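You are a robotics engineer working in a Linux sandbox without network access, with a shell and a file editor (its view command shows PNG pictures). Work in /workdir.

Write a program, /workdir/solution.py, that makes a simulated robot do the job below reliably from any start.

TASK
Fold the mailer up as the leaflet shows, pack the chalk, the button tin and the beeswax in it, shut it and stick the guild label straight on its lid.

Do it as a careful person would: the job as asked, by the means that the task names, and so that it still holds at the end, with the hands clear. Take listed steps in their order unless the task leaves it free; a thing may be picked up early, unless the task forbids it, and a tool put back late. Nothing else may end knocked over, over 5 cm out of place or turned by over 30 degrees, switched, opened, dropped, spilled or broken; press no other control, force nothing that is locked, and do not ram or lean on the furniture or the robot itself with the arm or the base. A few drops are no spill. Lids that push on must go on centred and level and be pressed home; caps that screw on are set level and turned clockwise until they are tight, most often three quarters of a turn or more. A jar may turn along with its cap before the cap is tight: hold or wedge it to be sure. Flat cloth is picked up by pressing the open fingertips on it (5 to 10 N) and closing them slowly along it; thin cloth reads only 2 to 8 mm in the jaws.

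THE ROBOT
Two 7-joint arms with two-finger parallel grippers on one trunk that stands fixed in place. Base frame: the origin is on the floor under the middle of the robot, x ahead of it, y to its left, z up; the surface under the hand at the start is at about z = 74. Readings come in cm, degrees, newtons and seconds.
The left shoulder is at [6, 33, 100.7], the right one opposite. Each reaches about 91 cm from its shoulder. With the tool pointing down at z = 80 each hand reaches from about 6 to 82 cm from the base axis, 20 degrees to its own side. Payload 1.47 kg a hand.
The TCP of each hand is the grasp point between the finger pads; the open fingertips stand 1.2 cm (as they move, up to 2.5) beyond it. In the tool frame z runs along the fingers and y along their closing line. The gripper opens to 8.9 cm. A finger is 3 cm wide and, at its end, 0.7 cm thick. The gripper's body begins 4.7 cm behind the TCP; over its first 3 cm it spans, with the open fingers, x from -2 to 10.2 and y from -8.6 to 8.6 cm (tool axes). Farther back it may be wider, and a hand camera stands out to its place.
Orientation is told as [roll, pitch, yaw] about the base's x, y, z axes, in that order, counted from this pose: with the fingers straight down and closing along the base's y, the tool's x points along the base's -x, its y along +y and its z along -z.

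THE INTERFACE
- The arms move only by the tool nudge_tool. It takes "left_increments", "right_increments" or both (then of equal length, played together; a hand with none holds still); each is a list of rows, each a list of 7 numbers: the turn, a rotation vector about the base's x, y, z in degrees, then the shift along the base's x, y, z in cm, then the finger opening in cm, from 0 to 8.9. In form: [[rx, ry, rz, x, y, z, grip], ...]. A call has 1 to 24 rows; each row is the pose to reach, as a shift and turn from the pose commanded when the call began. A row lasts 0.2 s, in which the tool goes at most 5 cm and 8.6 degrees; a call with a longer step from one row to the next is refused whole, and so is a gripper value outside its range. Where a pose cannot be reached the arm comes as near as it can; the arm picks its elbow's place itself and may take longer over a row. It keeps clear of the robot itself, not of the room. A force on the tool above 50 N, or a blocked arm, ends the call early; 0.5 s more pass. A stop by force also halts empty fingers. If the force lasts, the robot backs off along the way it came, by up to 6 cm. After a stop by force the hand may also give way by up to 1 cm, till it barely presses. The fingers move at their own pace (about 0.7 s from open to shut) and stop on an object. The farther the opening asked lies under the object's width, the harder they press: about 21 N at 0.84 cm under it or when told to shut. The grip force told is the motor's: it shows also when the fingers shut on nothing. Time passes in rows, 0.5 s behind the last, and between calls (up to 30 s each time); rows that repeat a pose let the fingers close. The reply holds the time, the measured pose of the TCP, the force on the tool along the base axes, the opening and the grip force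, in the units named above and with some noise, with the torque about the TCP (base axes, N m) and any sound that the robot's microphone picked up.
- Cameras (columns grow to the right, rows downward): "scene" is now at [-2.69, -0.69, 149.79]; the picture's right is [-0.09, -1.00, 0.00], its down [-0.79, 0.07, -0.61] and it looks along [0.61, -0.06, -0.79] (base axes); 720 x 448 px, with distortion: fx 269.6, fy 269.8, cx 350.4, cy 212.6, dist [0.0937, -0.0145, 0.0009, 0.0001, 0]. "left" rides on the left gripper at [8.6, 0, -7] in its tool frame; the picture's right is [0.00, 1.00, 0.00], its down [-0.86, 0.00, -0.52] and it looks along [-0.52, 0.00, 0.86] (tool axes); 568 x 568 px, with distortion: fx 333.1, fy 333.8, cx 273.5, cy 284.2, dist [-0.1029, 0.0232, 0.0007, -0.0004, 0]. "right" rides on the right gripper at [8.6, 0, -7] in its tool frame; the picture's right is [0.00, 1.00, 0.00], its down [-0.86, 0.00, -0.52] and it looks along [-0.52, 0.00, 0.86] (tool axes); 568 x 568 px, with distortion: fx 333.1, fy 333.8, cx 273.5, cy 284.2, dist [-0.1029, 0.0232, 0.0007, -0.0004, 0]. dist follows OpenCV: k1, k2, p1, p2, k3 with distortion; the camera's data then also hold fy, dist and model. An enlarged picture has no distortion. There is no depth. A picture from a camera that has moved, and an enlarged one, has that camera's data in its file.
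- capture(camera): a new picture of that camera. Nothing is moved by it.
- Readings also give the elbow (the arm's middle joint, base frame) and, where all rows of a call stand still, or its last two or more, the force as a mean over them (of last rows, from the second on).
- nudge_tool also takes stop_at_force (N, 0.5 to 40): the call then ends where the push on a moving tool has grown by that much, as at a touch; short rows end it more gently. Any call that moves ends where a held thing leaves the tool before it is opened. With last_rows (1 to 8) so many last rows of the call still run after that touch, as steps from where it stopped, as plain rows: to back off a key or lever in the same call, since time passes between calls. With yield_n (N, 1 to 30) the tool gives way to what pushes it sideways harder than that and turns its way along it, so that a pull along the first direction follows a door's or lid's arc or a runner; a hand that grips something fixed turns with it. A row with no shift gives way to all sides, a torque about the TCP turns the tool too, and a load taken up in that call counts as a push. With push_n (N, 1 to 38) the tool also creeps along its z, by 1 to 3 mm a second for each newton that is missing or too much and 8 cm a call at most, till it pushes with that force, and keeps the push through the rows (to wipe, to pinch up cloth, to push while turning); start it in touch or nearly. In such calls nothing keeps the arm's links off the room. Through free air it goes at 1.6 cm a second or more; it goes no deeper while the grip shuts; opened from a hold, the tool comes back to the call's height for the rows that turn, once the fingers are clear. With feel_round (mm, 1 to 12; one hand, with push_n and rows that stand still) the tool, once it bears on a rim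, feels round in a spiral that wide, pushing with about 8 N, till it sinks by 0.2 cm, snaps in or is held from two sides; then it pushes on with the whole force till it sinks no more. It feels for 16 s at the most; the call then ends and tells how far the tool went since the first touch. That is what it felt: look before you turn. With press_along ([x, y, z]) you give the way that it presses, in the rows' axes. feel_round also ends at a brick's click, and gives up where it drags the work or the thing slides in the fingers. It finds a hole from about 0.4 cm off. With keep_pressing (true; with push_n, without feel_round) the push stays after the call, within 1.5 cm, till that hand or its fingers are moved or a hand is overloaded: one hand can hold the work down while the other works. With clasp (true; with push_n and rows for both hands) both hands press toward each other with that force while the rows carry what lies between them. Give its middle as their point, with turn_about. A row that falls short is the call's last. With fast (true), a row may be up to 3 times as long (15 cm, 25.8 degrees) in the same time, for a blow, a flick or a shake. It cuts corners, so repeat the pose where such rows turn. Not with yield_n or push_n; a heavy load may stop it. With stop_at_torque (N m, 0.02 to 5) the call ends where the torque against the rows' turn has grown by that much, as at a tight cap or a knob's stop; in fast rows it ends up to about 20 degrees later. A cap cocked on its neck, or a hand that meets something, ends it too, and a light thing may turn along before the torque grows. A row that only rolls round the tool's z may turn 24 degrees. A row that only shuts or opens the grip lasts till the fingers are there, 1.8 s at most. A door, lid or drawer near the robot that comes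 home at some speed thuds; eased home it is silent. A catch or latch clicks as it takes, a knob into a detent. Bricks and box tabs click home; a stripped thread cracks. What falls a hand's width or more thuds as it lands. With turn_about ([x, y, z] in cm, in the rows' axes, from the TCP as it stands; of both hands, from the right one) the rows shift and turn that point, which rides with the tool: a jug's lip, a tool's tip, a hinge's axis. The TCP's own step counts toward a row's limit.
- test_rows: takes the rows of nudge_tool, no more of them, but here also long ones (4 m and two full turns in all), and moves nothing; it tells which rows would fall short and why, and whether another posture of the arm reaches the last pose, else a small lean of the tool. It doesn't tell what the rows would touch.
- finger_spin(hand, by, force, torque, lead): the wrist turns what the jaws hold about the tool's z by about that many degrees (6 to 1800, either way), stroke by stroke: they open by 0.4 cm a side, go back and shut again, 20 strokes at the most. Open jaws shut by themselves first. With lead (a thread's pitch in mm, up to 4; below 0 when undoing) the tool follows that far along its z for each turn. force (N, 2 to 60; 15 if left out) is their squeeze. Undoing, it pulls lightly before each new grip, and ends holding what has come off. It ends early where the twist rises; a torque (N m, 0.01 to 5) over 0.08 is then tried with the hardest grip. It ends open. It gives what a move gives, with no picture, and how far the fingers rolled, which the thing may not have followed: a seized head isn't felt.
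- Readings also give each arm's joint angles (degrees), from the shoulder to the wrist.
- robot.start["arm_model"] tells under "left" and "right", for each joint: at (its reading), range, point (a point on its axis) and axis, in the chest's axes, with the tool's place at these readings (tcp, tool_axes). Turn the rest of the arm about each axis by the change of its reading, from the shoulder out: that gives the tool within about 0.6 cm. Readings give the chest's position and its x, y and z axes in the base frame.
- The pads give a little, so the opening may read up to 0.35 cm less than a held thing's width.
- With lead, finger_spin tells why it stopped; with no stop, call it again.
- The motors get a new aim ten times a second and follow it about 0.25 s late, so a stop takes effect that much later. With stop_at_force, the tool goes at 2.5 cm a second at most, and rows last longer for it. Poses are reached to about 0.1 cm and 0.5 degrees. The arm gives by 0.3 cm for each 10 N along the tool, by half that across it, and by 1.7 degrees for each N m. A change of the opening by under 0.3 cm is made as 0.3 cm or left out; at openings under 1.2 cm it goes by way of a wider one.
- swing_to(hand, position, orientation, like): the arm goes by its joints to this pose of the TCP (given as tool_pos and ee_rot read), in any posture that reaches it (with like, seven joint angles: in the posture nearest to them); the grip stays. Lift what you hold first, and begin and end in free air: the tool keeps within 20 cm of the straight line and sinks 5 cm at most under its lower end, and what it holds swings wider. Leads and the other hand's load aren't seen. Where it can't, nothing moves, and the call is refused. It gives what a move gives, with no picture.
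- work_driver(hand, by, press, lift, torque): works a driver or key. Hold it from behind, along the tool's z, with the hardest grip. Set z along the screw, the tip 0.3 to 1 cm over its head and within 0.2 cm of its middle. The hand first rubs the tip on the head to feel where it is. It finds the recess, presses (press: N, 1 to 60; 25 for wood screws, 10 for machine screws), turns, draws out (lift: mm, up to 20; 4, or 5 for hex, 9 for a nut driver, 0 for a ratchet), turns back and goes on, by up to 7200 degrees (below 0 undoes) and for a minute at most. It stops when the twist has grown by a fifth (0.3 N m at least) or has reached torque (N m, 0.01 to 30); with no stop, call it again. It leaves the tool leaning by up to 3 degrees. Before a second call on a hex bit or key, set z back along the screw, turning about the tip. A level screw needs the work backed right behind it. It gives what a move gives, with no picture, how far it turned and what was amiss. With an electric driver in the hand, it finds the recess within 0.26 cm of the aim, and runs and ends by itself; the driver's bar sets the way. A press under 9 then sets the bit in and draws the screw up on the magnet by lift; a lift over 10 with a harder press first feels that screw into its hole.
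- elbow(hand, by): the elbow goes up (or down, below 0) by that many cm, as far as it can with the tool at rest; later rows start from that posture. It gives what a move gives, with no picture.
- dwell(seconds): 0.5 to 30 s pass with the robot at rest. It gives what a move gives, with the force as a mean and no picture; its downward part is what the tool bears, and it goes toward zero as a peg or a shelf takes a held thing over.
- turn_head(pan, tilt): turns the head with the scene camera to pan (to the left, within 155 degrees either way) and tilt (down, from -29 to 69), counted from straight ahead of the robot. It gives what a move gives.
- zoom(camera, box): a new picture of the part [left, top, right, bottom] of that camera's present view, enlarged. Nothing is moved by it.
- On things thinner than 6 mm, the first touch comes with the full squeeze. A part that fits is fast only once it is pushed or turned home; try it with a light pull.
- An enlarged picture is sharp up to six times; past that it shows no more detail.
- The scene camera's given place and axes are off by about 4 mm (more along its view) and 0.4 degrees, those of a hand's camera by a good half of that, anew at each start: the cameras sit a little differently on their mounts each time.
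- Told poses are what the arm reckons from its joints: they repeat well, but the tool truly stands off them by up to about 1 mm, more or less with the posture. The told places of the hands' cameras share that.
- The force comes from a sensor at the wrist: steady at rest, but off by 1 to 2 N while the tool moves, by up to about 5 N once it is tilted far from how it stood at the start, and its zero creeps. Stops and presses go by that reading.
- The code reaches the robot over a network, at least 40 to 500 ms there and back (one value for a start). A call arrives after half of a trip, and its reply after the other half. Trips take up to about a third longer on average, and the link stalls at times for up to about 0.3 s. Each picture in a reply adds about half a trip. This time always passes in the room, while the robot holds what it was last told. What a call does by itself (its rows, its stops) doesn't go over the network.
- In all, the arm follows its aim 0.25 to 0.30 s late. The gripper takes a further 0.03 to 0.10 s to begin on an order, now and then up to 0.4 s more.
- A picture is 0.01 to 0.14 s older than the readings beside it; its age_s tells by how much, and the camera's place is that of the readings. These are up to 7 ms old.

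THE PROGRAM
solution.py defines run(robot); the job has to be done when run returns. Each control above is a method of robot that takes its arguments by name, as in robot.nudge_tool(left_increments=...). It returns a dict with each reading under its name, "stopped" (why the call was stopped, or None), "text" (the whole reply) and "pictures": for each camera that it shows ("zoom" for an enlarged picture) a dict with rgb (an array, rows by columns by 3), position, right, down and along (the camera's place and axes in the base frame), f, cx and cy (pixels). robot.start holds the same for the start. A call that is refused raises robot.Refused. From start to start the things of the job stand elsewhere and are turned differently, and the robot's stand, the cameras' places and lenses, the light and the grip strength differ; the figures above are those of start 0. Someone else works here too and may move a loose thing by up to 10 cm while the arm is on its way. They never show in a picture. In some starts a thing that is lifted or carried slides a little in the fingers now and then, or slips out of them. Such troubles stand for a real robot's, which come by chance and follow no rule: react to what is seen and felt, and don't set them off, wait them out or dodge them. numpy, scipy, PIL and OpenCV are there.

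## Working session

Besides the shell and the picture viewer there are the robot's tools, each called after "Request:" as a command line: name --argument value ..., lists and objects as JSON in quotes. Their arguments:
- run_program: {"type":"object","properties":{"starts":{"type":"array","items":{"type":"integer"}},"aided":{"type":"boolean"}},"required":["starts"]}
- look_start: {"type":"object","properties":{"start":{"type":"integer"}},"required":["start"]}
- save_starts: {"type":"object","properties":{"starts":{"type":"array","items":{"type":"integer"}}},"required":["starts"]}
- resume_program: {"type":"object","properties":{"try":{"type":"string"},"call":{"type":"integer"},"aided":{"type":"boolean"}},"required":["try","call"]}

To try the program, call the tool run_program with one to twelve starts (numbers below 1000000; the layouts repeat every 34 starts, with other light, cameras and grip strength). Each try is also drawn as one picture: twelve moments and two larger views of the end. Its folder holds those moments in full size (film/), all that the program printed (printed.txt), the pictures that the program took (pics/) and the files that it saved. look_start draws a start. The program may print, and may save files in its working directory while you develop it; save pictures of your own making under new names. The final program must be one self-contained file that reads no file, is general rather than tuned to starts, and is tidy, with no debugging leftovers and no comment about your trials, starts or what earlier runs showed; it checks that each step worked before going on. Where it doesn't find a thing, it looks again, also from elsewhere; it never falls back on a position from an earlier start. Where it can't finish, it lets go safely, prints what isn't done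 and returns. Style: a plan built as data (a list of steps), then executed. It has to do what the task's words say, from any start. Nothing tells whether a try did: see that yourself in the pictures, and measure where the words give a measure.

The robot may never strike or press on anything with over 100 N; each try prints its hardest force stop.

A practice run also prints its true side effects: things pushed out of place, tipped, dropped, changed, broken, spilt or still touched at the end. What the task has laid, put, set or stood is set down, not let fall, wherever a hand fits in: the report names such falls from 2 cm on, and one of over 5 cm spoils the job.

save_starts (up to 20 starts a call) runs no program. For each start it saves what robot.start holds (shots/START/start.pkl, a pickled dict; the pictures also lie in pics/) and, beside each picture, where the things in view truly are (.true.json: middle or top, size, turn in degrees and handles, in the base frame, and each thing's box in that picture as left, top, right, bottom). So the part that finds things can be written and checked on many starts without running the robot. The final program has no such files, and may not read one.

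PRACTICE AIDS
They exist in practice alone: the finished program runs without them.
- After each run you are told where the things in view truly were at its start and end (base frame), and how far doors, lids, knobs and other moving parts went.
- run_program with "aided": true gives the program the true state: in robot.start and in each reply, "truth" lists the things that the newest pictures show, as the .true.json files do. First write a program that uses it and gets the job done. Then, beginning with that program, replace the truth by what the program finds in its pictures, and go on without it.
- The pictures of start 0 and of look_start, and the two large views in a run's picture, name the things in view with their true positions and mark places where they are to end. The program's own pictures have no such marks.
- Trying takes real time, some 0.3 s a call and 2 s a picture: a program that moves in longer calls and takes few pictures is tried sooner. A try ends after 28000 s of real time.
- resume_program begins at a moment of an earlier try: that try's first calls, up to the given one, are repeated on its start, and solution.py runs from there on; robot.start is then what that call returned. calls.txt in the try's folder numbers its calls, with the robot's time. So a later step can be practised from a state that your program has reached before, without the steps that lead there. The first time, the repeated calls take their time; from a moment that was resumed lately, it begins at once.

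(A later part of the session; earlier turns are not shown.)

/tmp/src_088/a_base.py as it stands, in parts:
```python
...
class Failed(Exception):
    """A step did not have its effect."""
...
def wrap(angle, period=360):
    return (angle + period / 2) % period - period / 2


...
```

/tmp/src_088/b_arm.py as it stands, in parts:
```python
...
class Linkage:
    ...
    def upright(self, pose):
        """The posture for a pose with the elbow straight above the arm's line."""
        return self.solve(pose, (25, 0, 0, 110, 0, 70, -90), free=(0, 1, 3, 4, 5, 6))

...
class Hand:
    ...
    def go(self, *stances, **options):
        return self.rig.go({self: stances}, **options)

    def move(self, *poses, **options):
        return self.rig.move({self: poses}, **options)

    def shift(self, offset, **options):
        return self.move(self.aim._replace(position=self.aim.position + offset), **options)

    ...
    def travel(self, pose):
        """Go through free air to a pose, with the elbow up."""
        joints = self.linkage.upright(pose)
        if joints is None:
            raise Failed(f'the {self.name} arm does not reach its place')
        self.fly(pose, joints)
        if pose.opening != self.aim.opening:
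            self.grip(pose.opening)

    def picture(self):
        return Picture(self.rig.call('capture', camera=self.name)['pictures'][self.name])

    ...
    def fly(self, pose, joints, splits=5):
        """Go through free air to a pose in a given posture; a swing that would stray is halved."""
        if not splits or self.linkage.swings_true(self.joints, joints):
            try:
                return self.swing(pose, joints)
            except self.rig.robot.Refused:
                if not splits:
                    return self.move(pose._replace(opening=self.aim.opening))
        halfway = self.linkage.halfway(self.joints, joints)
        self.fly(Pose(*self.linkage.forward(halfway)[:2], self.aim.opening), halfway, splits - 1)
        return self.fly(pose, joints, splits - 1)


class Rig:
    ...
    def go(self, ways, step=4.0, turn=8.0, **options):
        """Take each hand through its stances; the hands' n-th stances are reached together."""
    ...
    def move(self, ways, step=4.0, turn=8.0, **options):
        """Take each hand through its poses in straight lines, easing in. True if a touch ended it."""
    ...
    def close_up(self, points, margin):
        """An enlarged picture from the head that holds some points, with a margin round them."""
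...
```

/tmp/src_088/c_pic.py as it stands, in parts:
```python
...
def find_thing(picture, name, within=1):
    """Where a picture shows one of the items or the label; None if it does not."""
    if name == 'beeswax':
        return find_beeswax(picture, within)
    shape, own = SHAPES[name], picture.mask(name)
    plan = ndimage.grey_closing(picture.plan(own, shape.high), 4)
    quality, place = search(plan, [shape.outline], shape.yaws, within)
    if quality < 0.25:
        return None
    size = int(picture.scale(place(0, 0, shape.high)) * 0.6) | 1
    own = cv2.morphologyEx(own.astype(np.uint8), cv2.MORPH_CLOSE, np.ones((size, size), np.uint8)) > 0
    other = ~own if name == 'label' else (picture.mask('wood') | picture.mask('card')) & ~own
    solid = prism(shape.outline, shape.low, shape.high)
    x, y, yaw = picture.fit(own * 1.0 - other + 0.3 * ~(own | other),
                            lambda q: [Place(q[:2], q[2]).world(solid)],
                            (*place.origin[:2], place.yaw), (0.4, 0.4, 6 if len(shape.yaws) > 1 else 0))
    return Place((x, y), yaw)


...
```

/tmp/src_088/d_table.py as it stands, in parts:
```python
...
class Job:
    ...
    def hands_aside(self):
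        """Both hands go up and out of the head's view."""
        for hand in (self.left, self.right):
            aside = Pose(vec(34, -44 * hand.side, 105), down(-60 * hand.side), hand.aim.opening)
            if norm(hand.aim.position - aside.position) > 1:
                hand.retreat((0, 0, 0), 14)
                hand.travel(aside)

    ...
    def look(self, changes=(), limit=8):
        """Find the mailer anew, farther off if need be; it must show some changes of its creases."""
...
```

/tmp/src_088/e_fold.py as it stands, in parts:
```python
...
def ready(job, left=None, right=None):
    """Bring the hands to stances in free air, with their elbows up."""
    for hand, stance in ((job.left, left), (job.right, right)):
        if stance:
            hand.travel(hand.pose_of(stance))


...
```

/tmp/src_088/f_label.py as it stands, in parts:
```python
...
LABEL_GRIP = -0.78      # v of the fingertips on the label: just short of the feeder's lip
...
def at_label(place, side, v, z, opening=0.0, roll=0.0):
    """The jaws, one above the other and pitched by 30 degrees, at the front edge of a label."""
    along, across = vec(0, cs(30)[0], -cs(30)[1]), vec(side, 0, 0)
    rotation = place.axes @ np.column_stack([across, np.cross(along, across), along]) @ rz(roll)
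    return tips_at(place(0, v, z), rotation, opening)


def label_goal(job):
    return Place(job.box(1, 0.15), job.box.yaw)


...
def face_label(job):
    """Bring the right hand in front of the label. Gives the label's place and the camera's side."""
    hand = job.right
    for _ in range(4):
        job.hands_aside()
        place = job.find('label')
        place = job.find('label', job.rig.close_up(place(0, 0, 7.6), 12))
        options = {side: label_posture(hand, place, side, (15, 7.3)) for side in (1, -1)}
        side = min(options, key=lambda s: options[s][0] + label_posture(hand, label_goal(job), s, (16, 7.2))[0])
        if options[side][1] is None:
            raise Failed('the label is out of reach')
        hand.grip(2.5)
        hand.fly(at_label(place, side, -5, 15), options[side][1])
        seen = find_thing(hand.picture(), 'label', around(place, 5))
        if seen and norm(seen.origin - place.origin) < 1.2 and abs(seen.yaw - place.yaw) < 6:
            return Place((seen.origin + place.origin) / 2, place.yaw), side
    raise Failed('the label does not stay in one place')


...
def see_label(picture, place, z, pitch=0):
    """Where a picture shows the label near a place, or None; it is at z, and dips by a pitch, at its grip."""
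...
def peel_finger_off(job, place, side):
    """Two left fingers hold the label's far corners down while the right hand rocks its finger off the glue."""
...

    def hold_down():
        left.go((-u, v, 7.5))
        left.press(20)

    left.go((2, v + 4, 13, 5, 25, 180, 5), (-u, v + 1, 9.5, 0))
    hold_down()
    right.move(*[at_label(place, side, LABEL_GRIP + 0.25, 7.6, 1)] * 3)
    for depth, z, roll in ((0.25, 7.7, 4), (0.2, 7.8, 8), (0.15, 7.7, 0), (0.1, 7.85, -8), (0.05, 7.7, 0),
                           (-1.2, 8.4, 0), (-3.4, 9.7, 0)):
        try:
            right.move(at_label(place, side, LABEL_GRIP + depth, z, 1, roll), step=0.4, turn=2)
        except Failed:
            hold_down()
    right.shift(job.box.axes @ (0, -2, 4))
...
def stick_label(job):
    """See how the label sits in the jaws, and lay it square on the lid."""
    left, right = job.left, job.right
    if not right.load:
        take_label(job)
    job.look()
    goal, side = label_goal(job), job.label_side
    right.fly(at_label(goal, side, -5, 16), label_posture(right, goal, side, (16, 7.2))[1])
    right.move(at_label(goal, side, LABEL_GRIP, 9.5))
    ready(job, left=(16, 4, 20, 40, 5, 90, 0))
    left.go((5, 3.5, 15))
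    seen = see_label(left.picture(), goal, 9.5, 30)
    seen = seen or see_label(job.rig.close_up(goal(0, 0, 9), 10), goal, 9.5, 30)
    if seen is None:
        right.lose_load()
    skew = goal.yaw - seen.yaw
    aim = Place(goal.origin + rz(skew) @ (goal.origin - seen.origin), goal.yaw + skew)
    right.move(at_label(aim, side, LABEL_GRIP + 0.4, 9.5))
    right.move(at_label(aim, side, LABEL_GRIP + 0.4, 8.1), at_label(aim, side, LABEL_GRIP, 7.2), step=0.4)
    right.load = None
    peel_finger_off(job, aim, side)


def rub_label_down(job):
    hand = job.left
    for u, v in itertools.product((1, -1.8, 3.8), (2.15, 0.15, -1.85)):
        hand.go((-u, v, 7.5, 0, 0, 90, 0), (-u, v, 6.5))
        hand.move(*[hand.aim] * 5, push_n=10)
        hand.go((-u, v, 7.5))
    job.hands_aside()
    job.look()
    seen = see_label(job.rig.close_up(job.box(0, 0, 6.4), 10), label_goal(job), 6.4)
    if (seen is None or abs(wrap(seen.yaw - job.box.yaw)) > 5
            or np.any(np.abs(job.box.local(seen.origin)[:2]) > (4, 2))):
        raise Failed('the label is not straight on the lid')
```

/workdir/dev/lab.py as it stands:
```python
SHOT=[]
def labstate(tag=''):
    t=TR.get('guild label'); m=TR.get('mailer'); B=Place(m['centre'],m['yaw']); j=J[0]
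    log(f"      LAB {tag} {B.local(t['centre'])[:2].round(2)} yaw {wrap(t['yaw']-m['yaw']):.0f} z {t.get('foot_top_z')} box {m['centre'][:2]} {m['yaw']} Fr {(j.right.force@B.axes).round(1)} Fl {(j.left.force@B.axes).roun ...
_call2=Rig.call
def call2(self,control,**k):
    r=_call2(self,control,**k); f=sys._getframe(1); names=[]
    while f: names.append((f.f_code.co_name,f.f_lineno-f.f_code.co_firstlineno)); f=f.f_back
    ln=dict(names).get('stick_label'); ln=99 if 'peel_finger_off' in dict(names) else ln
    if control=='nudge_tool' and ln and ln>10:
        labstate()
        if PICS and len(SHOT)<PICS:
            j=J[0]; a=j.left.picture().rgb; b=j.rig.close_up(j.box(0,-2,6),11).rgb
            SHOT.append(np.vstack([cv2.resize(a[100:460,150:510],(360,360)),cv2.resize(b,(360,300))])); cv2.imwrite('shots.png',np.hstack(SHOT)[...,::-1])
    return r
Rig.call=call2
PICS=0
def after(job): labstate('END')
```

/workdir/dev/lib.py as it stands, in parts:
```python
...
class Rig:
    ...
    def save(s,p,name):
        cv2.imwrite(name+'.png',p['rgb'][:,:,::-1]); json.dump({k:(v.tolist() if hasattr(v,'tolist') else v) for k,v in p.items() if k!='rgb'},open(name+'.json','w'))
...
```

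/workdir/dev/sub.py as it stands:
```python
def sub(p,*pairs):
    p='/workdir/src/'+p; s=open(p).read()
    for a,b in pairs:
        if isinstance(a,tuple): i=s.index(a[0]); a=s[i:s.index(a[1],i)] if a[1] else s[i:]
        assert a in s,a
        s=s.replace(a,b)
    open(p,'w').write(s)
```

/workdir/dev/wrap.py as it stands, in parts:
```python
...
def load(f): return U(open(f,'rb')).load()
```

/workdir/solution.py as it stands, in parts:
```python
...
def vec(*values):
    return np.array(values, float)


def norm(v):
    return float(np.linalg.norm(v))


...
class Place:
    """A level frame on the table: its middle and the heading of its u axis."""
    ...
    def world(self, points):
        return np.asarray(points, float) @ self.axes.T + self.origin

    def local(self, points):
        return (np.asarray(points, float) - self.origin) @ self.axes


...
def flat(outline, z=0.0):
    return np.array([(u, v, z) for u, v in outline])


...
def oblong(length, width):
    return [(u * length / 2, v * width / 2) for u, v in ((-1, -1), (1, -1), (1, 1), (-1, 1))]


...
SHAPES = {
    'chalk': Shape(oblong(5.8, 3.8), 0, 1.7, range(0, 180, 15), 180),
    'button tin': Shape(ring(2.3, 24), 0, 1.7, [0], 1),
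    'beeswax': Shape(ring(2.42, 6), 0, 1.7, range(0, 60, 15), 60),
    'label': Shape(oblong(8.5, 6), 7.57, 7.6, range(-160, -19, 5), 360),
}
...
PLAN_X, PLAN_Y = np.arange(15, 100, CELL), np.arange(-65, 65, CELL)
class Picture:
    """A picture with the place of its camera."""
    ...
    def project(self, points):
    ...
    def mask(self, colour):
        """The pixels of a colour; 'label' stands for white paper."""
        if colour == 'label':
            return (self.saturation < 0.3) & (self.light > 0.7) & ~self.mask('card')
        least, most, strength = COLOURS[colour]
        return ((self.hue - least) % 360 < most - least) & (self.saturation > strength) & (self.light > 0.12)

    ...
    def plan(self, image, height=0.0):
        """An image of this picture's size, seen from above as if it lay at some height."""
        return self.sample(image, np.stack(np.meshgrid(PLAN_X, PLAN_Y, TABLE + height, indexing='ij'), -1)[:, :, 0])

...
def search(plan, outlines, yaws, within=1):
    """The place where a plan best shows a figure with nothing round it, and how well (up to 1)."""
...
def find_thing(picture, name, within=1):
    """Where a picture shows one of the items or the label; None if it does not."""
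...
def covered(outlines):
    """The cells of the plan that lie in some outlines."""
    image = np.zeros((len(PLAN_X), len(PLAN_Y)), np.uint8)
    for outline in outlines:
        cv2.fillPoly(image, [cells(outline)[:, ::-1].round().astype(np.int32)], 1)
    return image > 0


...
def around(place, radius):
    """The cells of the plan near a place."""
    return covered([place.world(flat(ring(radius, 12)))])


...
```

View /tmp/s.png

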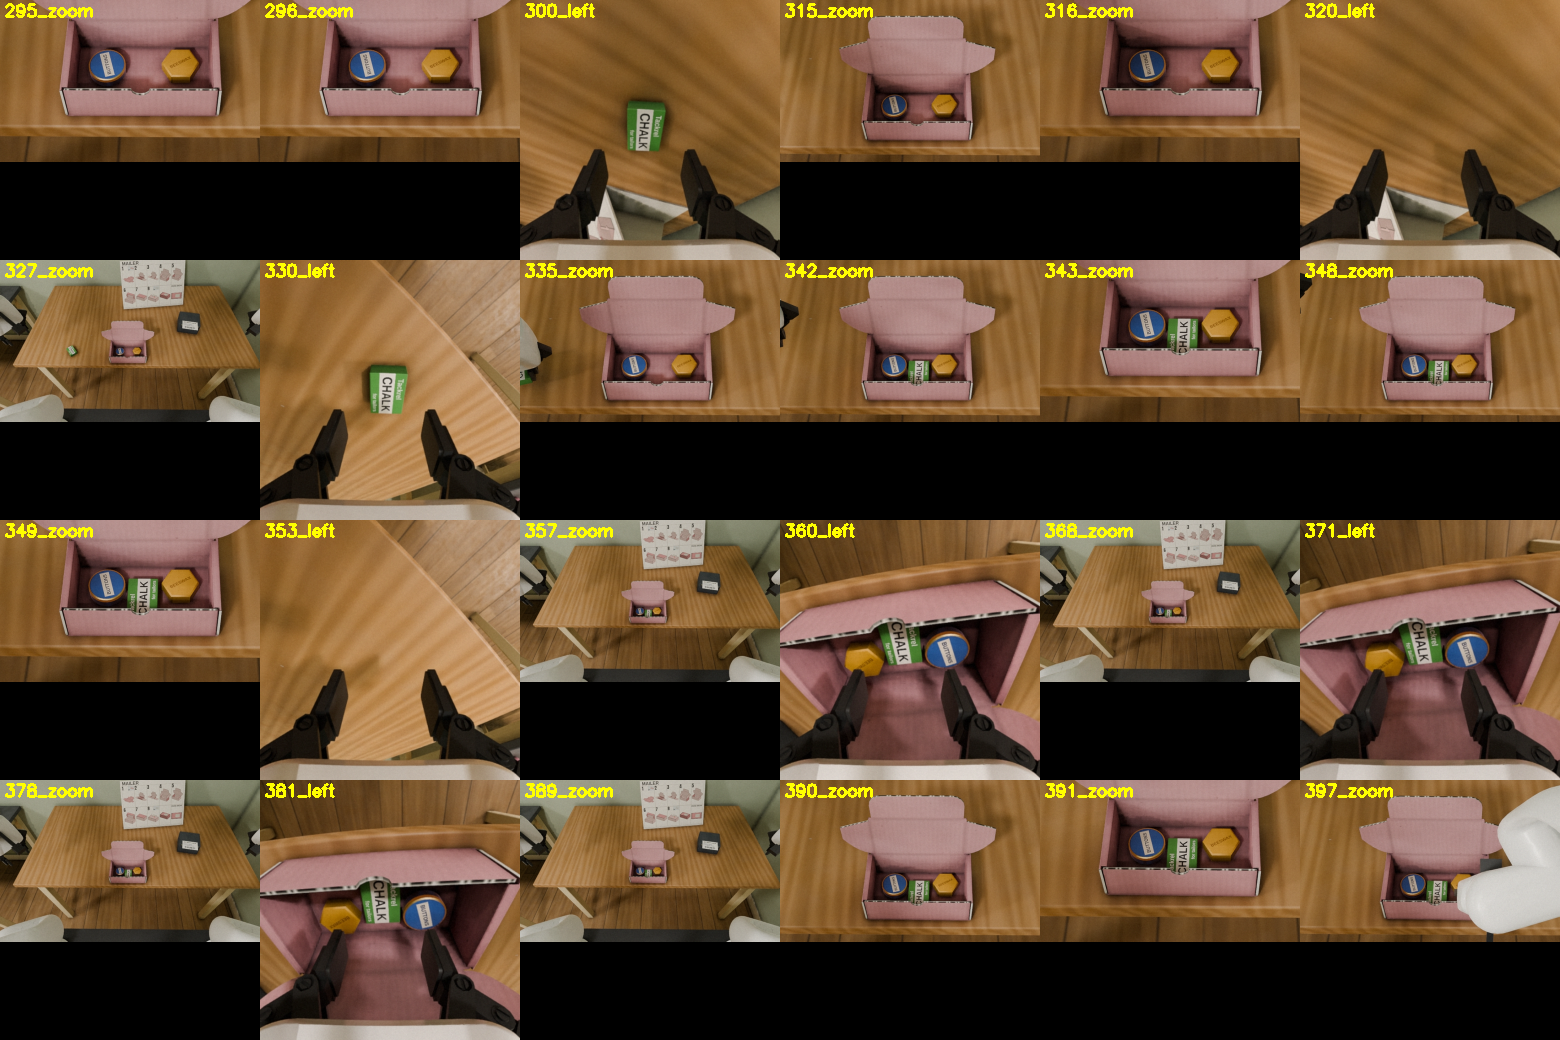

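```bash
cd /workdir && cat runs/088_start157/pics/343_zoom.json | head -c 700; echo; cat > /tmp/t1.py <<'EOF'
import sys,json,glob; sys.path.insert(0,'/workdir')
from solution import *
from PIL import Image
def pic(p):
    d=json.load(open(p[:-4]+'.json')); d['rgb']=np.array(Image.open(p).convert('RGB')); return Picture(d)
box=Place((45.3,3.8),-92)
out=[]
for n in (343,349,391):
    P=pic(f'/workdir/runs/088_start157/pics/{n}_zoom.png')
    w=covered([box.world(flat(oblong(16,9)))])
    sh=SHAPES['chalk']; own=P.mask('chalk'); plan=ndimage.grey_closing(P.plan(own,sh.high),4)
    q,pl=search(plan,[sh.outline],sh.yaws,w); r=find_thing(P,'chalk',w)
    print(n,q,box.local(pl.origin),pl.yaw, r and box.local(r.origin))
    out.append(np.vstack([P.rgb,np.dstack([own*255]*3).astype(np.uint8)]))
Image.fromarray(np.hstack([cv2.resize(o,(480,600)) for o in out])).save('/tmp/s.png')
EOF
python3 /tmp/t1.py
```

```text
{"position": [-2.6, 0.0, 149.86], "right": [0.0003, -1.0, 0.0], "down": [-0.787, -0.0003, -0.617], "along": [0.617, 0.0002, -0.787], "f": 1920.0, "cx": 464.4, "cy": 23.0, "age_s": 0.03}
343 0.6239316463470459 [ 0.84488201 -1.27128848  0.        ] 0.0 [0.58392972 0.47066557 0.        ]
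349 0.6239316463470459 [ 0.84488201 -1.27128848  0.        ] 0.0 [0.58392972 0.47066557 0.        ]
391 0.6216112971305847 [ 0.84488201 -1.27128848  0.        ] 0.0 [0.65888403 0.47328303 0.        ]
```

View /tmp/s.png

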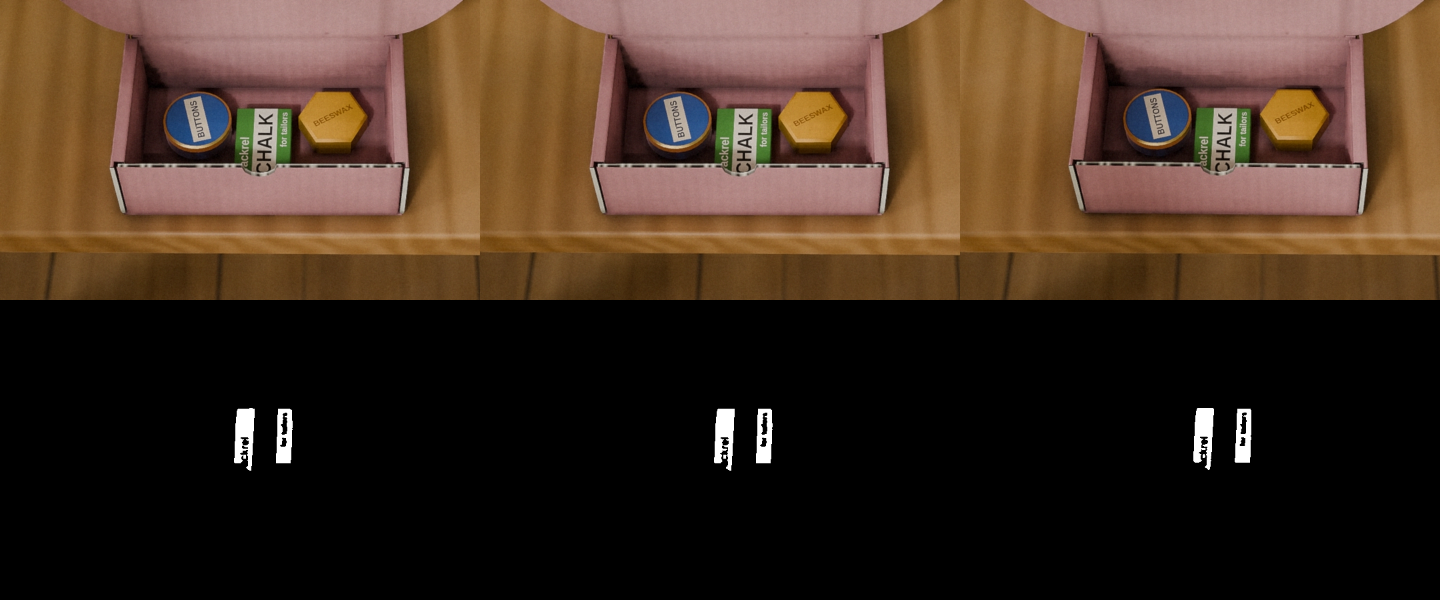

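```bash
cd /workdir && cat > /tmp/t1.py <<'EOF'
import sys,json,glob; sys.path.insert(0,'/workdir')
from solution import *
from PIL import Image
def pic(p,e):
    d=json.load(open(p[:-4]+'.json')); d['rgb']=np.array(Image.open(p).convert('RGB')); return Picture(d,e)
box=Place((45.3,3.8),-92)
w=covered([box.world(flat(oblong(16,9)))])
for k in (4,5,6):
  print('closing',k)
  for ex in (0,0.25):
    row=[]
    for ey in np.arange(0,0.5,0.05):
        P=pic('/workdir/runs/088_start157/pics/343_zoom.png',vec(ex,ey,0))
        sh=SHAPES['chalk']; own=P.mask('chalk'); plan=ndimage.grey_closing(P.plan(own,sh.high),k)
        row.append(search(plan,[sh.outline],sh.yaws,w)[0])
    print(np.round(row,2))
EOF
python3 /tmp/t1.py; ls dev
```

```text
closing 4
[0.62 0.62 0.62 0.6  0.58 0.59 0.34 0.33 0.52 0.62]
[0.62 0.62 0.62 0.56 0.54 0.54 0.26 0.26 0.49 0.62]
closing 5
[0.62 0.62 0.62 0.6  0.58 0.62 0.6  0.56 0.57 0.62]
[0.62 0.62 0.63 0.59 0.55 0.6  0.4  0.35 0.59 0.62]
closing 6
[0.62 0.62 0.62 0.6  0.58 0.62 0.62 0.62 0.62 0.62]
[0.62 0.62 0.63 0.59 0.55 0.6  0.62 0.61 0.61 0.62]
chain.py
dry
dryall
e1.py
e10.py
e11.py
e12.py
e13.py
e14.py
e15.py
e16.py
e17.py
e18.py
e19.py
e2.py
e20.py
e21.py
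e22.py
e23.py
e3.py
e4.py
e5.py
e6.py
e7.py
e8.py
e9.py
geo.py
lab.py
lablog
layouts.py
lg
lib.py
mk
n
pr
sheet
showfit.py
steps.py
sub.py
util.py
v.py
wrap.py
x1.py
x2.py
x3.py
```

```bash
cd /workdir && cat > /tmp/t2.py <<'EOF'
import sys,glob,pickle,re; sys.path.insert(0,'/workdir')
import solution as S
from solution import *
from multiprocessing import Pool
def load(f):
    d=pickle.load(open(f,'rb'))
    P=Picture(dict(rgb=cv2.imdecode(d['rgb'],1),position=d['eye'],right=d['axes'][0],down=d['axes'][1],along=d['axes'][2],f=d['focus'][0],fy=d['focus'][1],cx=d['centre'][0],cy=d['centre'][1],dist=d['distortion']))
    return P,d['extra']
gc=ndimage.grey_closing
def one(f):
    P,x=load(f); out=[]
    for name,tn in (('chalk','chalk'),('button tin','button tin'),('label','guild label')):
        t=x['truth'].get(tn)
        if not t: continue
        px=P.project(vec(*t['centre'])); h,w=P.rgb.shape[:2]
        within=np.outer((PLAN_X>39)&(PLAN_X<87),np.abs(PLAN_Y)<57) if 'overview' in f else around(Place(t['centre'],0),5)
        r=[]
        for k in (4,6):
            ndimage.grey_closing=lambda a,_:gc(a,k)
            p=find_thing(P,name,within); r.append(None if p is None else round(norm(p.origin[:2]-t['centre'][:2]),2))
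        out.append((f[-40:],name,r))
    return out
fs=[f for r in ('078','079','080') for k in ('overview','pick_up','lies_inside','face_label') for f in glob.glob(f'/workdir/runs/{r}_*/p*_{k}.pkl')]
print(len(fs))
with Pool(8) as p: res=[o for r in p.map(one,fs) for o in r]
n=0
for f,name,(a,b) in res:
    if (a is None)!=(b is None) or (a is not None and abs(a-b)>0.25): print(f,name,a,b); n+=1
print(len(res),'compared',n,'differ')
EOF
OMP_NUM_THREADS=1 python3 /tmp/t2.py | tail -30
```

```text
439
rkdir/runs/079_start132/p225_pick_up.pkl chalk 0.56 1.06
kdir/runs/080_start148/p017_overview.pkl button tin None 0.28
r/runs/080_start145/p327_lies_inside.pkl chalk 1.88 1.5
1317 compared 3 differ
```

```bash
cd /workdir && grep -n -B3 -A2 "passed its limit" runs/08[0-9]_*/log.txt runs/07[0-9]_*/log.txt | sed 's/ [a-z]*=-*[0-9]*//g' | cut -c6-200 | grep -A2 -B3 "front_wall.*limit" | head -30; grep -h "fold_front_wall" runs/080_*/log.txt | grep -E "fold_front_wall:2[3-5] " | cut -c1-100 | head -24
```

```text
080_start145/log.txt-96-77 t153 nu fold_front_wall:23  l(-2.96,1.46,1.14) F(2,-0,4) w4.01 r(7.94,-13.02,8.05) F(0,0,0) w0.00 
080_start145/log.txt-97-78 t154 nu fold_front_wall:24  l(-3.07,1.50,1.06) F(7,-8,27) w4.22 
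080_start145/log.txt-98-79 t156 nu fold_front_wall:25  r(4.04,-12.13,-3.46) F(-0,-0,1) w0.00 
080_start145/log.txt:99:80 t158 nu fold_front_wall:26  r(4.04,-10.88,-3.43) F(-0,-0,0) w0.00  >> stopped in row 4 (left hand): the force on the tool passed its limit at 50 N (the readings are fro
080_start145/log.txt:100:  !! TROUBLE stopped in row 4 (left hand): the force on the tool passed its limit at 50 N (the readings are from 
080_start145/log.txt-101-81 t158 nu let_go:8  l(-3.16,1.77,1.30) F(0,-0,0) w5.98 
--
076_start126/log.txt-95-76 t174 nu fold_front_wall:23  l(-3.02,1.46,1.17) F(1,1,2) w4.00 r(7.98,-12.99,8.03) F(-0,-0,-0) w0.00 
076_start126/log.txt-96-77 t176 nu fold_front_wall:24  l(-3.10,1.45,1.07) F(6,-7,26) w4.20 
076_start126/log.txt-97-78 t178 nu fold_front_wall:25  r(3.95,-12.05,-3.40) F(-0,0,-0) w0.00 
076_start126/log.txt:98:79 t180 nu fold_front_wall:26  r(4.03,-10.99,-3.48) F(-0,-0,0) w0.00  >> stopped in row 4 (left hand): the force on the tool passed its limit at 50 N (the readings are fro
076_start126/log.txt:99:  !! TROUBLE stopped in row 4 (left hand): the force on the tool passed its limit at 50 N (the readings are from 
076_start126/log.txt-100-80 t181 nu let_go:8  l(-3.16,1.72,1.33) F(0,0,-0) w6.00 
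72 t130 nu fold_front_wall:23  l(-2.97,1.49,1.19) F(2,-1,6) w4.00 r(7.97,-13.02,7.94) F(-0,1,0) w0.0
73 t132 nu fold_front_wall:24  l(-3.05,1.46,1.13) F(6,-8,27) w4.12 
74 t134 nu fold_front_wall:25  r(3.98,-12.10,-3.42) F(-0,1,-0) w0.00 
86 t173 nu fold_front_wall:23  l(-2.96,1.47,1.15) F(2,-1,3) w4.00 r(7.98,-12.99,8.00) F(0,-0,0) w0.0
87 t175 nu fold_front_wall:24  l(-3.06,1.47,1.04) F(6,-7,27) w4.22 
88 t177 nu fold_front_wall:25  r(3.94,-12.09,-3.40) F(0,-1,0) w0.00 
93 t182 nu fold_front_wall:23  l(-2.99,1.47,1.10) F(1,0,3) w3.99 r(8.01,-12.97,8.03) F(0,0,0) w0.00 
94 t184 nu fold_front_wall:24  l(-3.08,1.42,1.02) F(5,-7,26) w4.20 
95 t186 nu fold_front_wall:25  r(4.00,-12.12,-3.43) F(0,-1,0) w0.00 
88 t188 nu fold_front_wall:23  l(-2.99,1.40,1.15) F(1,-0,2) w4.00 r(8.01,-13.05,7.96) F(-0,0,0) w0.0
89 t190 nu fold_front_wall:24  l(-3.17,1.48,1.05) F(5,-7,26) w4.20 
90 t192 nu fold_front_wall:25  r(4.03,-12.10,-3.46) F(0,0,0) w0.00 
82 t157 nu fold_front_wall:23  l(-3.00,1.46,1.14) F(2,-1,3) w4.02 r(8.01,-12.98,8.03) F(0,-0,-0) w0.
83 t158 nu fold_front_wall:24  l(-3.08,1.48,1.01) F(7,-8,27) w4.21 
84 t160 nu fold_front_wall:25  r(3.93,-12.15,-3.35) F(0,-0,-0) w0.00 
85 t174 nu fold_front_wall:23  l(-3.03,1.46,1.15) F(2,-1,5) w4.00 r(7.92,-12.98,8.02) F(0,0,0) w0.00
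86 t176 nu fold_front_wall:24  l(-3.14,1.46,1.06) F(7,-8,27) w4.20 
87 t179 nu fold_front_wall:25  r(4.01,-12.11,-3.41) F(-0,1,-0) w0.00 
62 t147 nu fold_front_wall:23  l(-3.02,1.42,1.13) F(-0,0,2) w4.00 r(7.99,-12.98,8.00) F(-0,-0,0) w0.
63 t150 nu fold_front_wall:24  l(-3.11,1.39,1.04) F(5,-7,26) w4.16 
64 t152 nu fold_front_wall:25  r(4.00,-12.09,-3.43) F(-0,-0,1) w0.00 
77 t153 nu fold_front_wall:23  l(-2.96,1.46,1.14) F(2,-0,4) w4.01 r(7.94,-13.02,8.05) F(0,0,0) w0.00
78 t154 nu fold_front_wall:24  l(-3.07,1.50,1.06) F(7,-8,27) w4.22 
79 t156 nu fold_front_wall:25  r(4.04,-12.13,-3.46) F(-0,-0,1) w0.00 
```

```bash
cd /workdir && cat > dev/verify <<'EOF'
#!/usr/bin/env python3
"verify RUN: for each start, the last close-up of the open box and the last close-up of all"
import sys,glob,json; sys.path.insert(0,'/workdir')
import numpy as np, cv2
tiles=[]
for d in sorted(glob.glob(f'/workdir/runs/{sys.argv[1]}_*')):
    zs=sorted(glob.glob(d+'/pics/*_zoom.png')); last=zs[-1]
    def blue(p):
        h=cv2.cvtColor(cv2.imread(p),cv2.COLOR_BGR2HSV); return ((h[...,0]>95)&(h[...,0]<125)&(h[...,1]>90)).mean()
    inside=[p for p in zs[-24:] if blue(p)>0.006]
    t=[]
    for p in (inside[-1] if inside else last,last):
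        im=cv2.imread(p); h,w=im.shape[:2]
        if p!=last: im=im[:int(h*.8),int(w*.15):int(w*.85)]
        t.append(cv2.resize(im,(260,200)))
    t=np.hstack(t); cv2.putText(t,d[-3:],(4,20),0,0.7,(0,255,255),2); tiles.append(t)
while len(tiles)%3: tiles.append(0*tiles[0])
cv2.imwrite('/tmp/s.png',np.vstack([np.hstack(tiles[i:i+3]) for i in range(0,len(tiles),3)]))
EOF
chmod +x dev/verify; dev/verify 088
```

```text
(no output)
```

View /tmp/s.png

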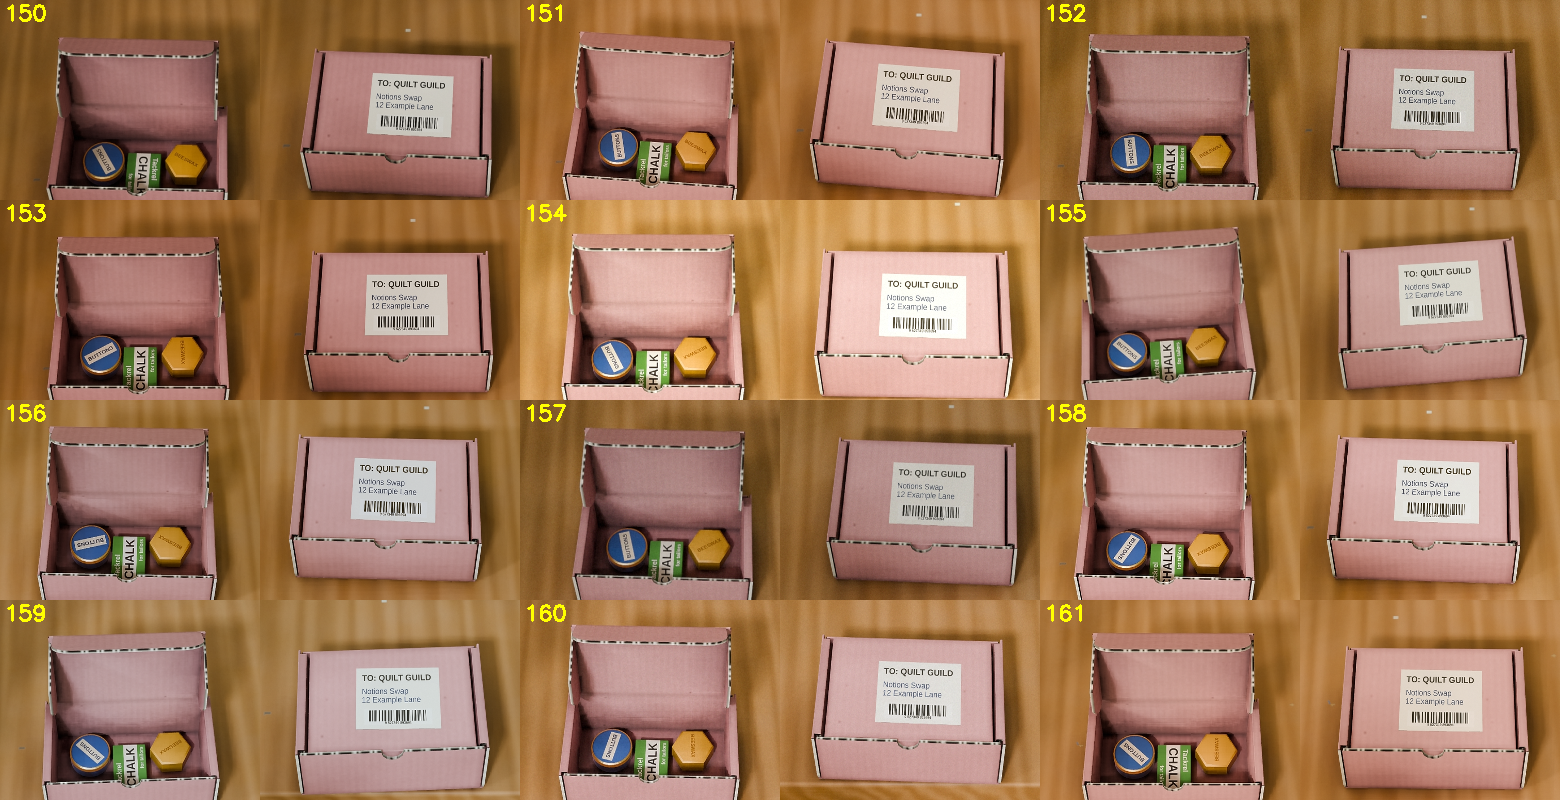

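```bash
cd /workdir && python3 - <<'EOF'
import sys; sys.path.insert(0,'dev')
from sub import sub
sub('c_pic.py',("ndimage.grey_closing(picture.plan(own, shape.high), 4)","ndimage.grey_closing(picture.plan(own, shape.high), 6)"))
sub('b_arm.py',
("""        joints = self.linkage.upright(pose)
        if joints is None:
            raise Failed(f'the {self.name} arm does not reach its place')
        self.fly(pose, joints)
""","""        self.fly(pose, self.linkage.upright(pose))
"""),
("""        if not splits or self.linkage.swings_true""","""        if joints is None:
            raise Failed(f'the {self.name} arm does not reach its place')
        if not splits or self.linkage.swings_true"""))
sub('f_label.py',
("""        if options[side][1] is None:
            raise Failed('the label is out of reach')
""",""),
("""        options = {side: label_posture""","""        if norm(place.origin - job.box.origin) < 12:
            raise Failed('the label is no longer on its feeder')
        options = {side: label_posture"""),
("""            hold_down()
    right.shift(job.box.axes @ (0, -2, 4))
    right.shift(job.box.axes @ (18, 0, 6))
    left.shift((0, 0, 2.5), step=0.5)
    left.go((2, 0, 11, 0, 0, 90, 0))
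""","""            hold_down()
    right.shift(job.box.axes @ (0, -2, 4))
    right.shift(job.box.axes @ (18, 0, 6))
    left.shift((0, 0, 2.5), step=0.5)
    left.go((8, 0, 15, 0, 0, 90, 0))


def label_on_lid(job):
    \"\"\"Where the head sees the label lie on the lid, or None.\"\"\"
    job.hands_aside()
    job.look()
    return see_label(job.rig.close_up(job.box(0, 0, 6.4), 10), label_goal(job), 6.4)
"""),
(("    right.load = None\n    peel_finger_off(job, aim, side)",None),
'''    peel_finger_off(job, aim, side)
    if label_on_lid(job) is None:
        raise Failed('the label has not stayed on the lid')
    right.load = None


def rub_label_down(job):
    """Press the label all over, from its middle outward."""
    hand = job.left
    ready(job, left=(8, 0, 15, 0, 0, 90, 0))
    for across, along in itertools.product((0, -2.8, 2.8), (0, 2, -2)):
        u, v, _ = job.box.local(label_goal(job)(across, along))
        hand.go((-u, v, 7.5), (-u, v, 6.5))
        hand.move(*[hand.aim] * 5, push_n=10)
        hand.go((-u, v, 7.5))
    seen = label_on_lid(job)
    if (seen is None or abs(wrap(seen.yaw - job.box.yaw)) > 5
            or np.any(np.abs(job.box.local(seen.origin)[:2]) > (4, 2))):
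        raise Failed('the label is not straight on the lid')


'''))
EOF
sed -n '/^def peel_finger_off/,$p' src/f_label.py; sed -n 1,200p dev/dry | grep -n "see_label" 
```

```text
def peel_finger_off(job, place, side):
    """Two left fingers hold the label's far corners down while the right hand rocks its finger off the glue."""
    left, right = job.left, job.right
    u, v, _ = job.box.local(place(0, 0.7))

    def hold_down():
        left.go((-u, v, 7.5))
        left.press(20)

    left.go((2, v + 4, 13, 5, 25, 180, 5), (-u, v + 1, 9.5, 0))
    hold_down()
    right.move(*[at_label(place, side, LABEL_GRIP + 0.25, 7.6, 1)] * 3)
    for depth, z, roll in ((0.25, 7.7, 4), (0.2, 7.8, 8), (0.15, 7.7, 0), (0.1, 7.85, -8), (0.05, 7.7, 0),
                           (-1.2, 8.4, 0), (-3.4, 9.7, 0)):
        try:
            right.move(at_label(place, side, LABEL_GRIP + depth, z, 1, roll), step=0.4, turn=2)
        except Failed:
            hold_down()
    right.shift(job.box.axes @ (0, -2, 4))
    right.shift(job.box.axes @ (18, 0, 6))
    left.shift((0, 0, 2.5), step=0.5)
    left.go((8, 0, 15, 0, 0, 90, 0))


def label_on_lid(job):
    """Where the head sees the label lie on the lid, or None."""
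    job.hands_aside()
    job.look()
    return see_label(job.rig.close_up(job.box(0, 0, 6.4), 10), label_goal(job), 6.4)


def stick_label(job):
    """See how the label sits in the jaws, and lay it square on the lid."""
    left, right = job.left, job.right
    if not right.load:
        take_label(job)
    job.look()
    goal, side = label_goal(job), job.label_side
    right.fly(at_label(goal, side, -5, 16), label_posture(right, goal, side, (16, 7.2))[1])
    right.move(at_label(goal, side, LABEL_GRIP, 9.5))
    ready(job, left=(16, 4, 20, 40, 5, 90, 0))
    left.go((5, 3.5, 15))
    seen = see_label(left.picture(), goal, 9.5, 30)
    seen = seen or see_label(job.rig.close_up(goal(0, 0, 9), 10), goal, 9.5, 30)
    if seen is None:
        right.lose_load()
    skew = goal.yaw - seen.yaw
    aim = Place(goal.origin + rz(skew) @ (goal.origin - seen.origin), goal.yaw + skew)
    right.move(at_label(aim, side, LABEL_GRIP + 0.4, 9.5))
    right.move(at_label(aim, side, LABEL_GRIP + 0.4, 8.1), at_label(aim, side, LABEL_GRIP, 7.2), step=0.4)
    peel_finger_off(job, aim, side)
    if label_on_lid(job) is None:
        raise Failed('the label has not stayed on the lid')
    right.load = None


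def rub_label_down(job):
    """Press the label all over, from its middle outward."""
    hand = job.left
    ready(job, left=(8, 0, 15, 0, 0, 90, 0))
    for across, along in itertools.product((0, -2.8, 2.8), (0, 2, -2)):
        u, v, _ = job.box.local(label_goal(job)(across, along))
        hand.go((-u, v, 7.5), (-u, v, 6.5))
        hand.move(*[hand.aim] * 5, push_n=10)
        hand.go((-u, v, 7.5))
    seen = label_on_lid(job)
    if (seen is None or abs(wrap(seen.yaw - job.box.yaw)) > 5
            or np.any(np.abs(job.box.local(seen.origin)[:2]) > (4, 2))):
        raise Failed('the label is not straight on the lid')


67:    S['find_thing']=lambda p,n,w=1: job.find(n); S['finger_error']=lambda *a:np.zeros(3); S['see_label']=lambda job,p,*a:p
```

```bash
cd /workdir && python3 - <<'EOF'
import sys; sys.path.insert(0,'dev')
from sub import sub
sub('f_label.py',
(("    right.move(*[at_label(place, side, LABEL_GRIP + 0.25, 7.6, 1)] * 3)","        except Failed:"),
"""    right.load = None
    for depth, z, roll in ((0.25, 7.6, 0), (0.25, 7.7, 4), (0.2, 7.8, 8), (0.15, 7.7, 0), (0.1, 7.85, -8),
                           (0.05, 7.7, 0), (-1.2, 8.4, 0), (-3.4, 9.7, 0)):
        try:
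            right.move(*[at_label(place, side, LABEL_GRIP + depth, z, 1, roll)] * 3, step=0.4, turn=2)
"""),
("""        raise Failed('the label has not stayed on the lid')
    right.load = None
""","""        right.load = 'label'
        raise Failed('the label has not stayed on the lid')
"""))
EOF
dev/dryall 16 19 "range(0,34,3)" >/dev/null 2>&1; grep -v "peel_finger_off.*'pad', 'pad'" /tmp/dry.txt | cut -c1-160 | head -40; dev/mk dev/lab.py 'STOP=19' 'RESUME="/workdir/runs/080_start148/state17.pkl"'
```

```text
0 bench [46  2] t 129 calls 82
   hold_down:112 hh(0.9, 'pad', 'pad')
   hold_down:113 hh(0.9, 'pad', 'pad')
6 bench [46  2] t 132 calls 83
   hold_down:112 hh(0.9, 'pad', 'pad')
   hold_down:113 hh(0.9, 'pad', 'pad')
12 bench [49  4] t 129 calls 82
   hold_down:112 hh(0.9, 'pad', 'pad')
   hold_down:113 hh(0.9, 'pad', 'pad')
18 bench [49  2] t 129 calls 82
   hold_down:112 hh(0.9, 'pad', 'pad')
   hold_down:113 hh(0.9, 'pad', 'pad')
24 bench [49  2] t 129 calls 82
   hold_down:112 hh(0.9, 'pad', 'pad')
   hold_down:113 hh(0.9, 'pad', 'pad')
30 bench [46  3] t 129 calls 82
   hold_down:112 hh(0.9, 'pad', 'pad')
   hold_down:113 hh(0.9, 'pad', 'pad')
3 bench [46  2] t 126 calls 81
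   hold_down:112 hh(0.9, 'pad', 'pad')
   hold_down:113 hh(0.9, 'pad', 'pad')
9 bench [49  2] t 132 calls 83
   hold_down:112 hh(0.9, 'pad', 'pad')
   hold_down:113 hh(0.9, 'pad', 'pad')
15 bench [46  4] t 129 calls 82
   hold_down:112 hh(0.9, 'pad', 'pad')
   hold_down:113 hh(0.9, 'pad', 'pad')
21 bench [46  7] t 132 calls 83
   hold_down:112 hh(0.9, 'pad', 'pad')
   hold_down:113 hh(0.9, 'pad', 'pad')
27 bench [49  2] t 129 calls 82
   hold_down:112 hh(0.9, 'pad', 'pad')
   hold_down:113 hh(0.9, 'pad', 'pad')
33 bench [46  2] t 135 calls 84
   hold_down:112 hh(0.9, 'pad', 'pad')
   hold_down:113 hh(0.9, 'pad', 'pad')
built
```

Request:
resume_program --try "runs/080_start148" --call 370 --aided true

```text
start 148: the program ran to its end; ended at 785 s after 68 calls; force stops 0; side effects: none; picture: runs/089_start148/film.png
truly, at the start (base frame, cm): mailer middle [56.9, -1.2, 74.1], turned -97.0 degrees; chalk middle [78.1, 15.3, 74.8], turned 148.0 degrees; mailer inside top [57.3, -1.2, 74.3], turned -97.0 degrees; button tin middle [74.0, 23.1, 74.8], turned 103.0 degrees; beeswax middle [56.1, 33.0, 74.8], turned 159.0 degrees; guild label middle [60.8, -34.6, 81.6], turned -83.0 degrees; mailer left inner wall middle [59.1, 17.8, 74.1], turned to -0.0 degrees (shut 90.0, open 0.0); mailer left front ear middle [50.2, 11.0, 74.1], turned to -0.0 degrees (shut 90.0, open 0.0); mailer left wall top middle [58.8, 14.5, 74.1], turned to -0.0 degrees (shut 90.0, open 0.0); mailer left outer wall middle [58.4, 11.2, 74.1], turned to -0.0 degrees (shut 90.0, open 0.0); mailer left back ear middle [66.2, 9.1, 74.1], turned to 0.0 degrees (shut 90.0, open 0.0); mailer right front ear middle [47.6, -11.4, 74.1], turned to -0.0 degrees (shut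 90.0, open 0.0); mailer front wall middle [48.8, -0.2, 74.1], turned to 0.0 degrees (shut 90.0, open 0.0); mailer right wall top middle [55.1, -16.8, 74.1], turned to -0.0 degrees (shut 90.0, open 0.0); mailer right outer wall middle [55.5, -13.5, 74.1], turned to -0.0 degrees (shut 90.0, open 0.0); mailer right inner wall middle [54.7, -20.1, 74.1], turned to -0.0 degrees (shut 90.0, open 0.0)
truly, at the end (base frame, cm): mailer middle [48.2, 1.6, 74.1], turned -86.0 degrees; guild label middle [48.3, 0.8, 80.2], turned -87.0 degrees; label feeder middle [66.0, -34.0, 77.7], turned -83.0 degrees; mailer left wall top middle [47.6, 10.6, 80.2], turned to 93.2 degrees (shut 90.0, open 0.0); mailer left front ear middle [44.7, 10.4, 77.1], turned to 89.4 degrees (shut 90.0, open 0.0)
truly, parts that move: mailer left inner wall turns from 90 (shut) to 0 (open) degrees: -0 at the start, -0 to 86.1 on the way, 86.1 at the end; mailer left front ear turns from 90 (shut) to 0 (open) degrees: -0 at the start, -0 to 89.4 on the way, 89.4 at the end; mailer left wall top turns from 90 (shut) to 0 (open) degrees: -0 at the start, -0 to 93.3 on the way, 93.2 at the end; mailer left outer wall turns from 90 (shut) to 0 (open) degrees: -0 at the start, -0 to 89.6 on the way, 89.6 at the end; mailer left back ear turns from 90 (shut) to 0 (open) degrees: 0 at the start, 0 to 0 on the way, 0 at the end; mailer right front ear turns from 90 (shut) to 0 (open) degrees: -0 at the start, -0 to 89.4 on the way, 89.4 at the end; mailer front wall turns from 90 (shut) to 0 (open) degrees: 0 at the start, 0 to 89.3 on the way, 89.3 at the end; mailer right wall top turns from 90 (shut) to 0 (open) degrees: -0 at the start, -0 to 91.6 on the way, 91.5 at the end
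done; call 436
```

```bash
cd /workdir && grep -h "see held\|TROUB\|END" $(ls -d runs/* | tail -1)/log.txt | cut -c1-170; dev/mk; wc -l solution.py; awk 'length>120' solution.py | wc -l; grep -n -i "trial\|start [0-9]\|debug\|truth\|pickle\|open(" solution.py
```

```text
  see held label: err [ 0.   -0.16] 0.9 [81.3, 84.7] box yaw -85.6 label -84.1 [1.24 0.03 0.  ]
  see held label: err [-0.3  -0.04] 0.6 [80.0, 80.4] box yaw -85.7 label -86.4 [ 0.8  -0.21  0.  ]
  see held label: err [-0.3  -0.01] 0.7 [80.0, 80.4] box yaw -85.6 label -86.3 [ 0.8  -0.21  0.  ]
      LAB END [0.81 0.04] yaw -1 z [80.0, 80.4] box [48.2, 1.6] -86.0 Fr [ 0.5 -0.4 -0.2] Fl [ 0.4 -0.5  0.4]
built
1936 solution.py
0
610:                    while change.any() and (trial := self.cover(score, solids_for(best + change))) > most + 0.1:
611:                        best, most, gained = best + change, trial, True
```

```bash
cd /workdir && python3 - <<'EOF'
import sys; sys.path.insert(0,'dev')
from sub import sub
sub('c_pic.py',("(trial := self.cover","(total := self.cover"),("best + change, trial, True","best + change, total, True"))
EOF
dev/mk && cp -r src /tmp/src_090 && md5sum solution.py
```

```text
built
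643726edf962c6e988b8e8ab9ebb60e3  solution.py
```

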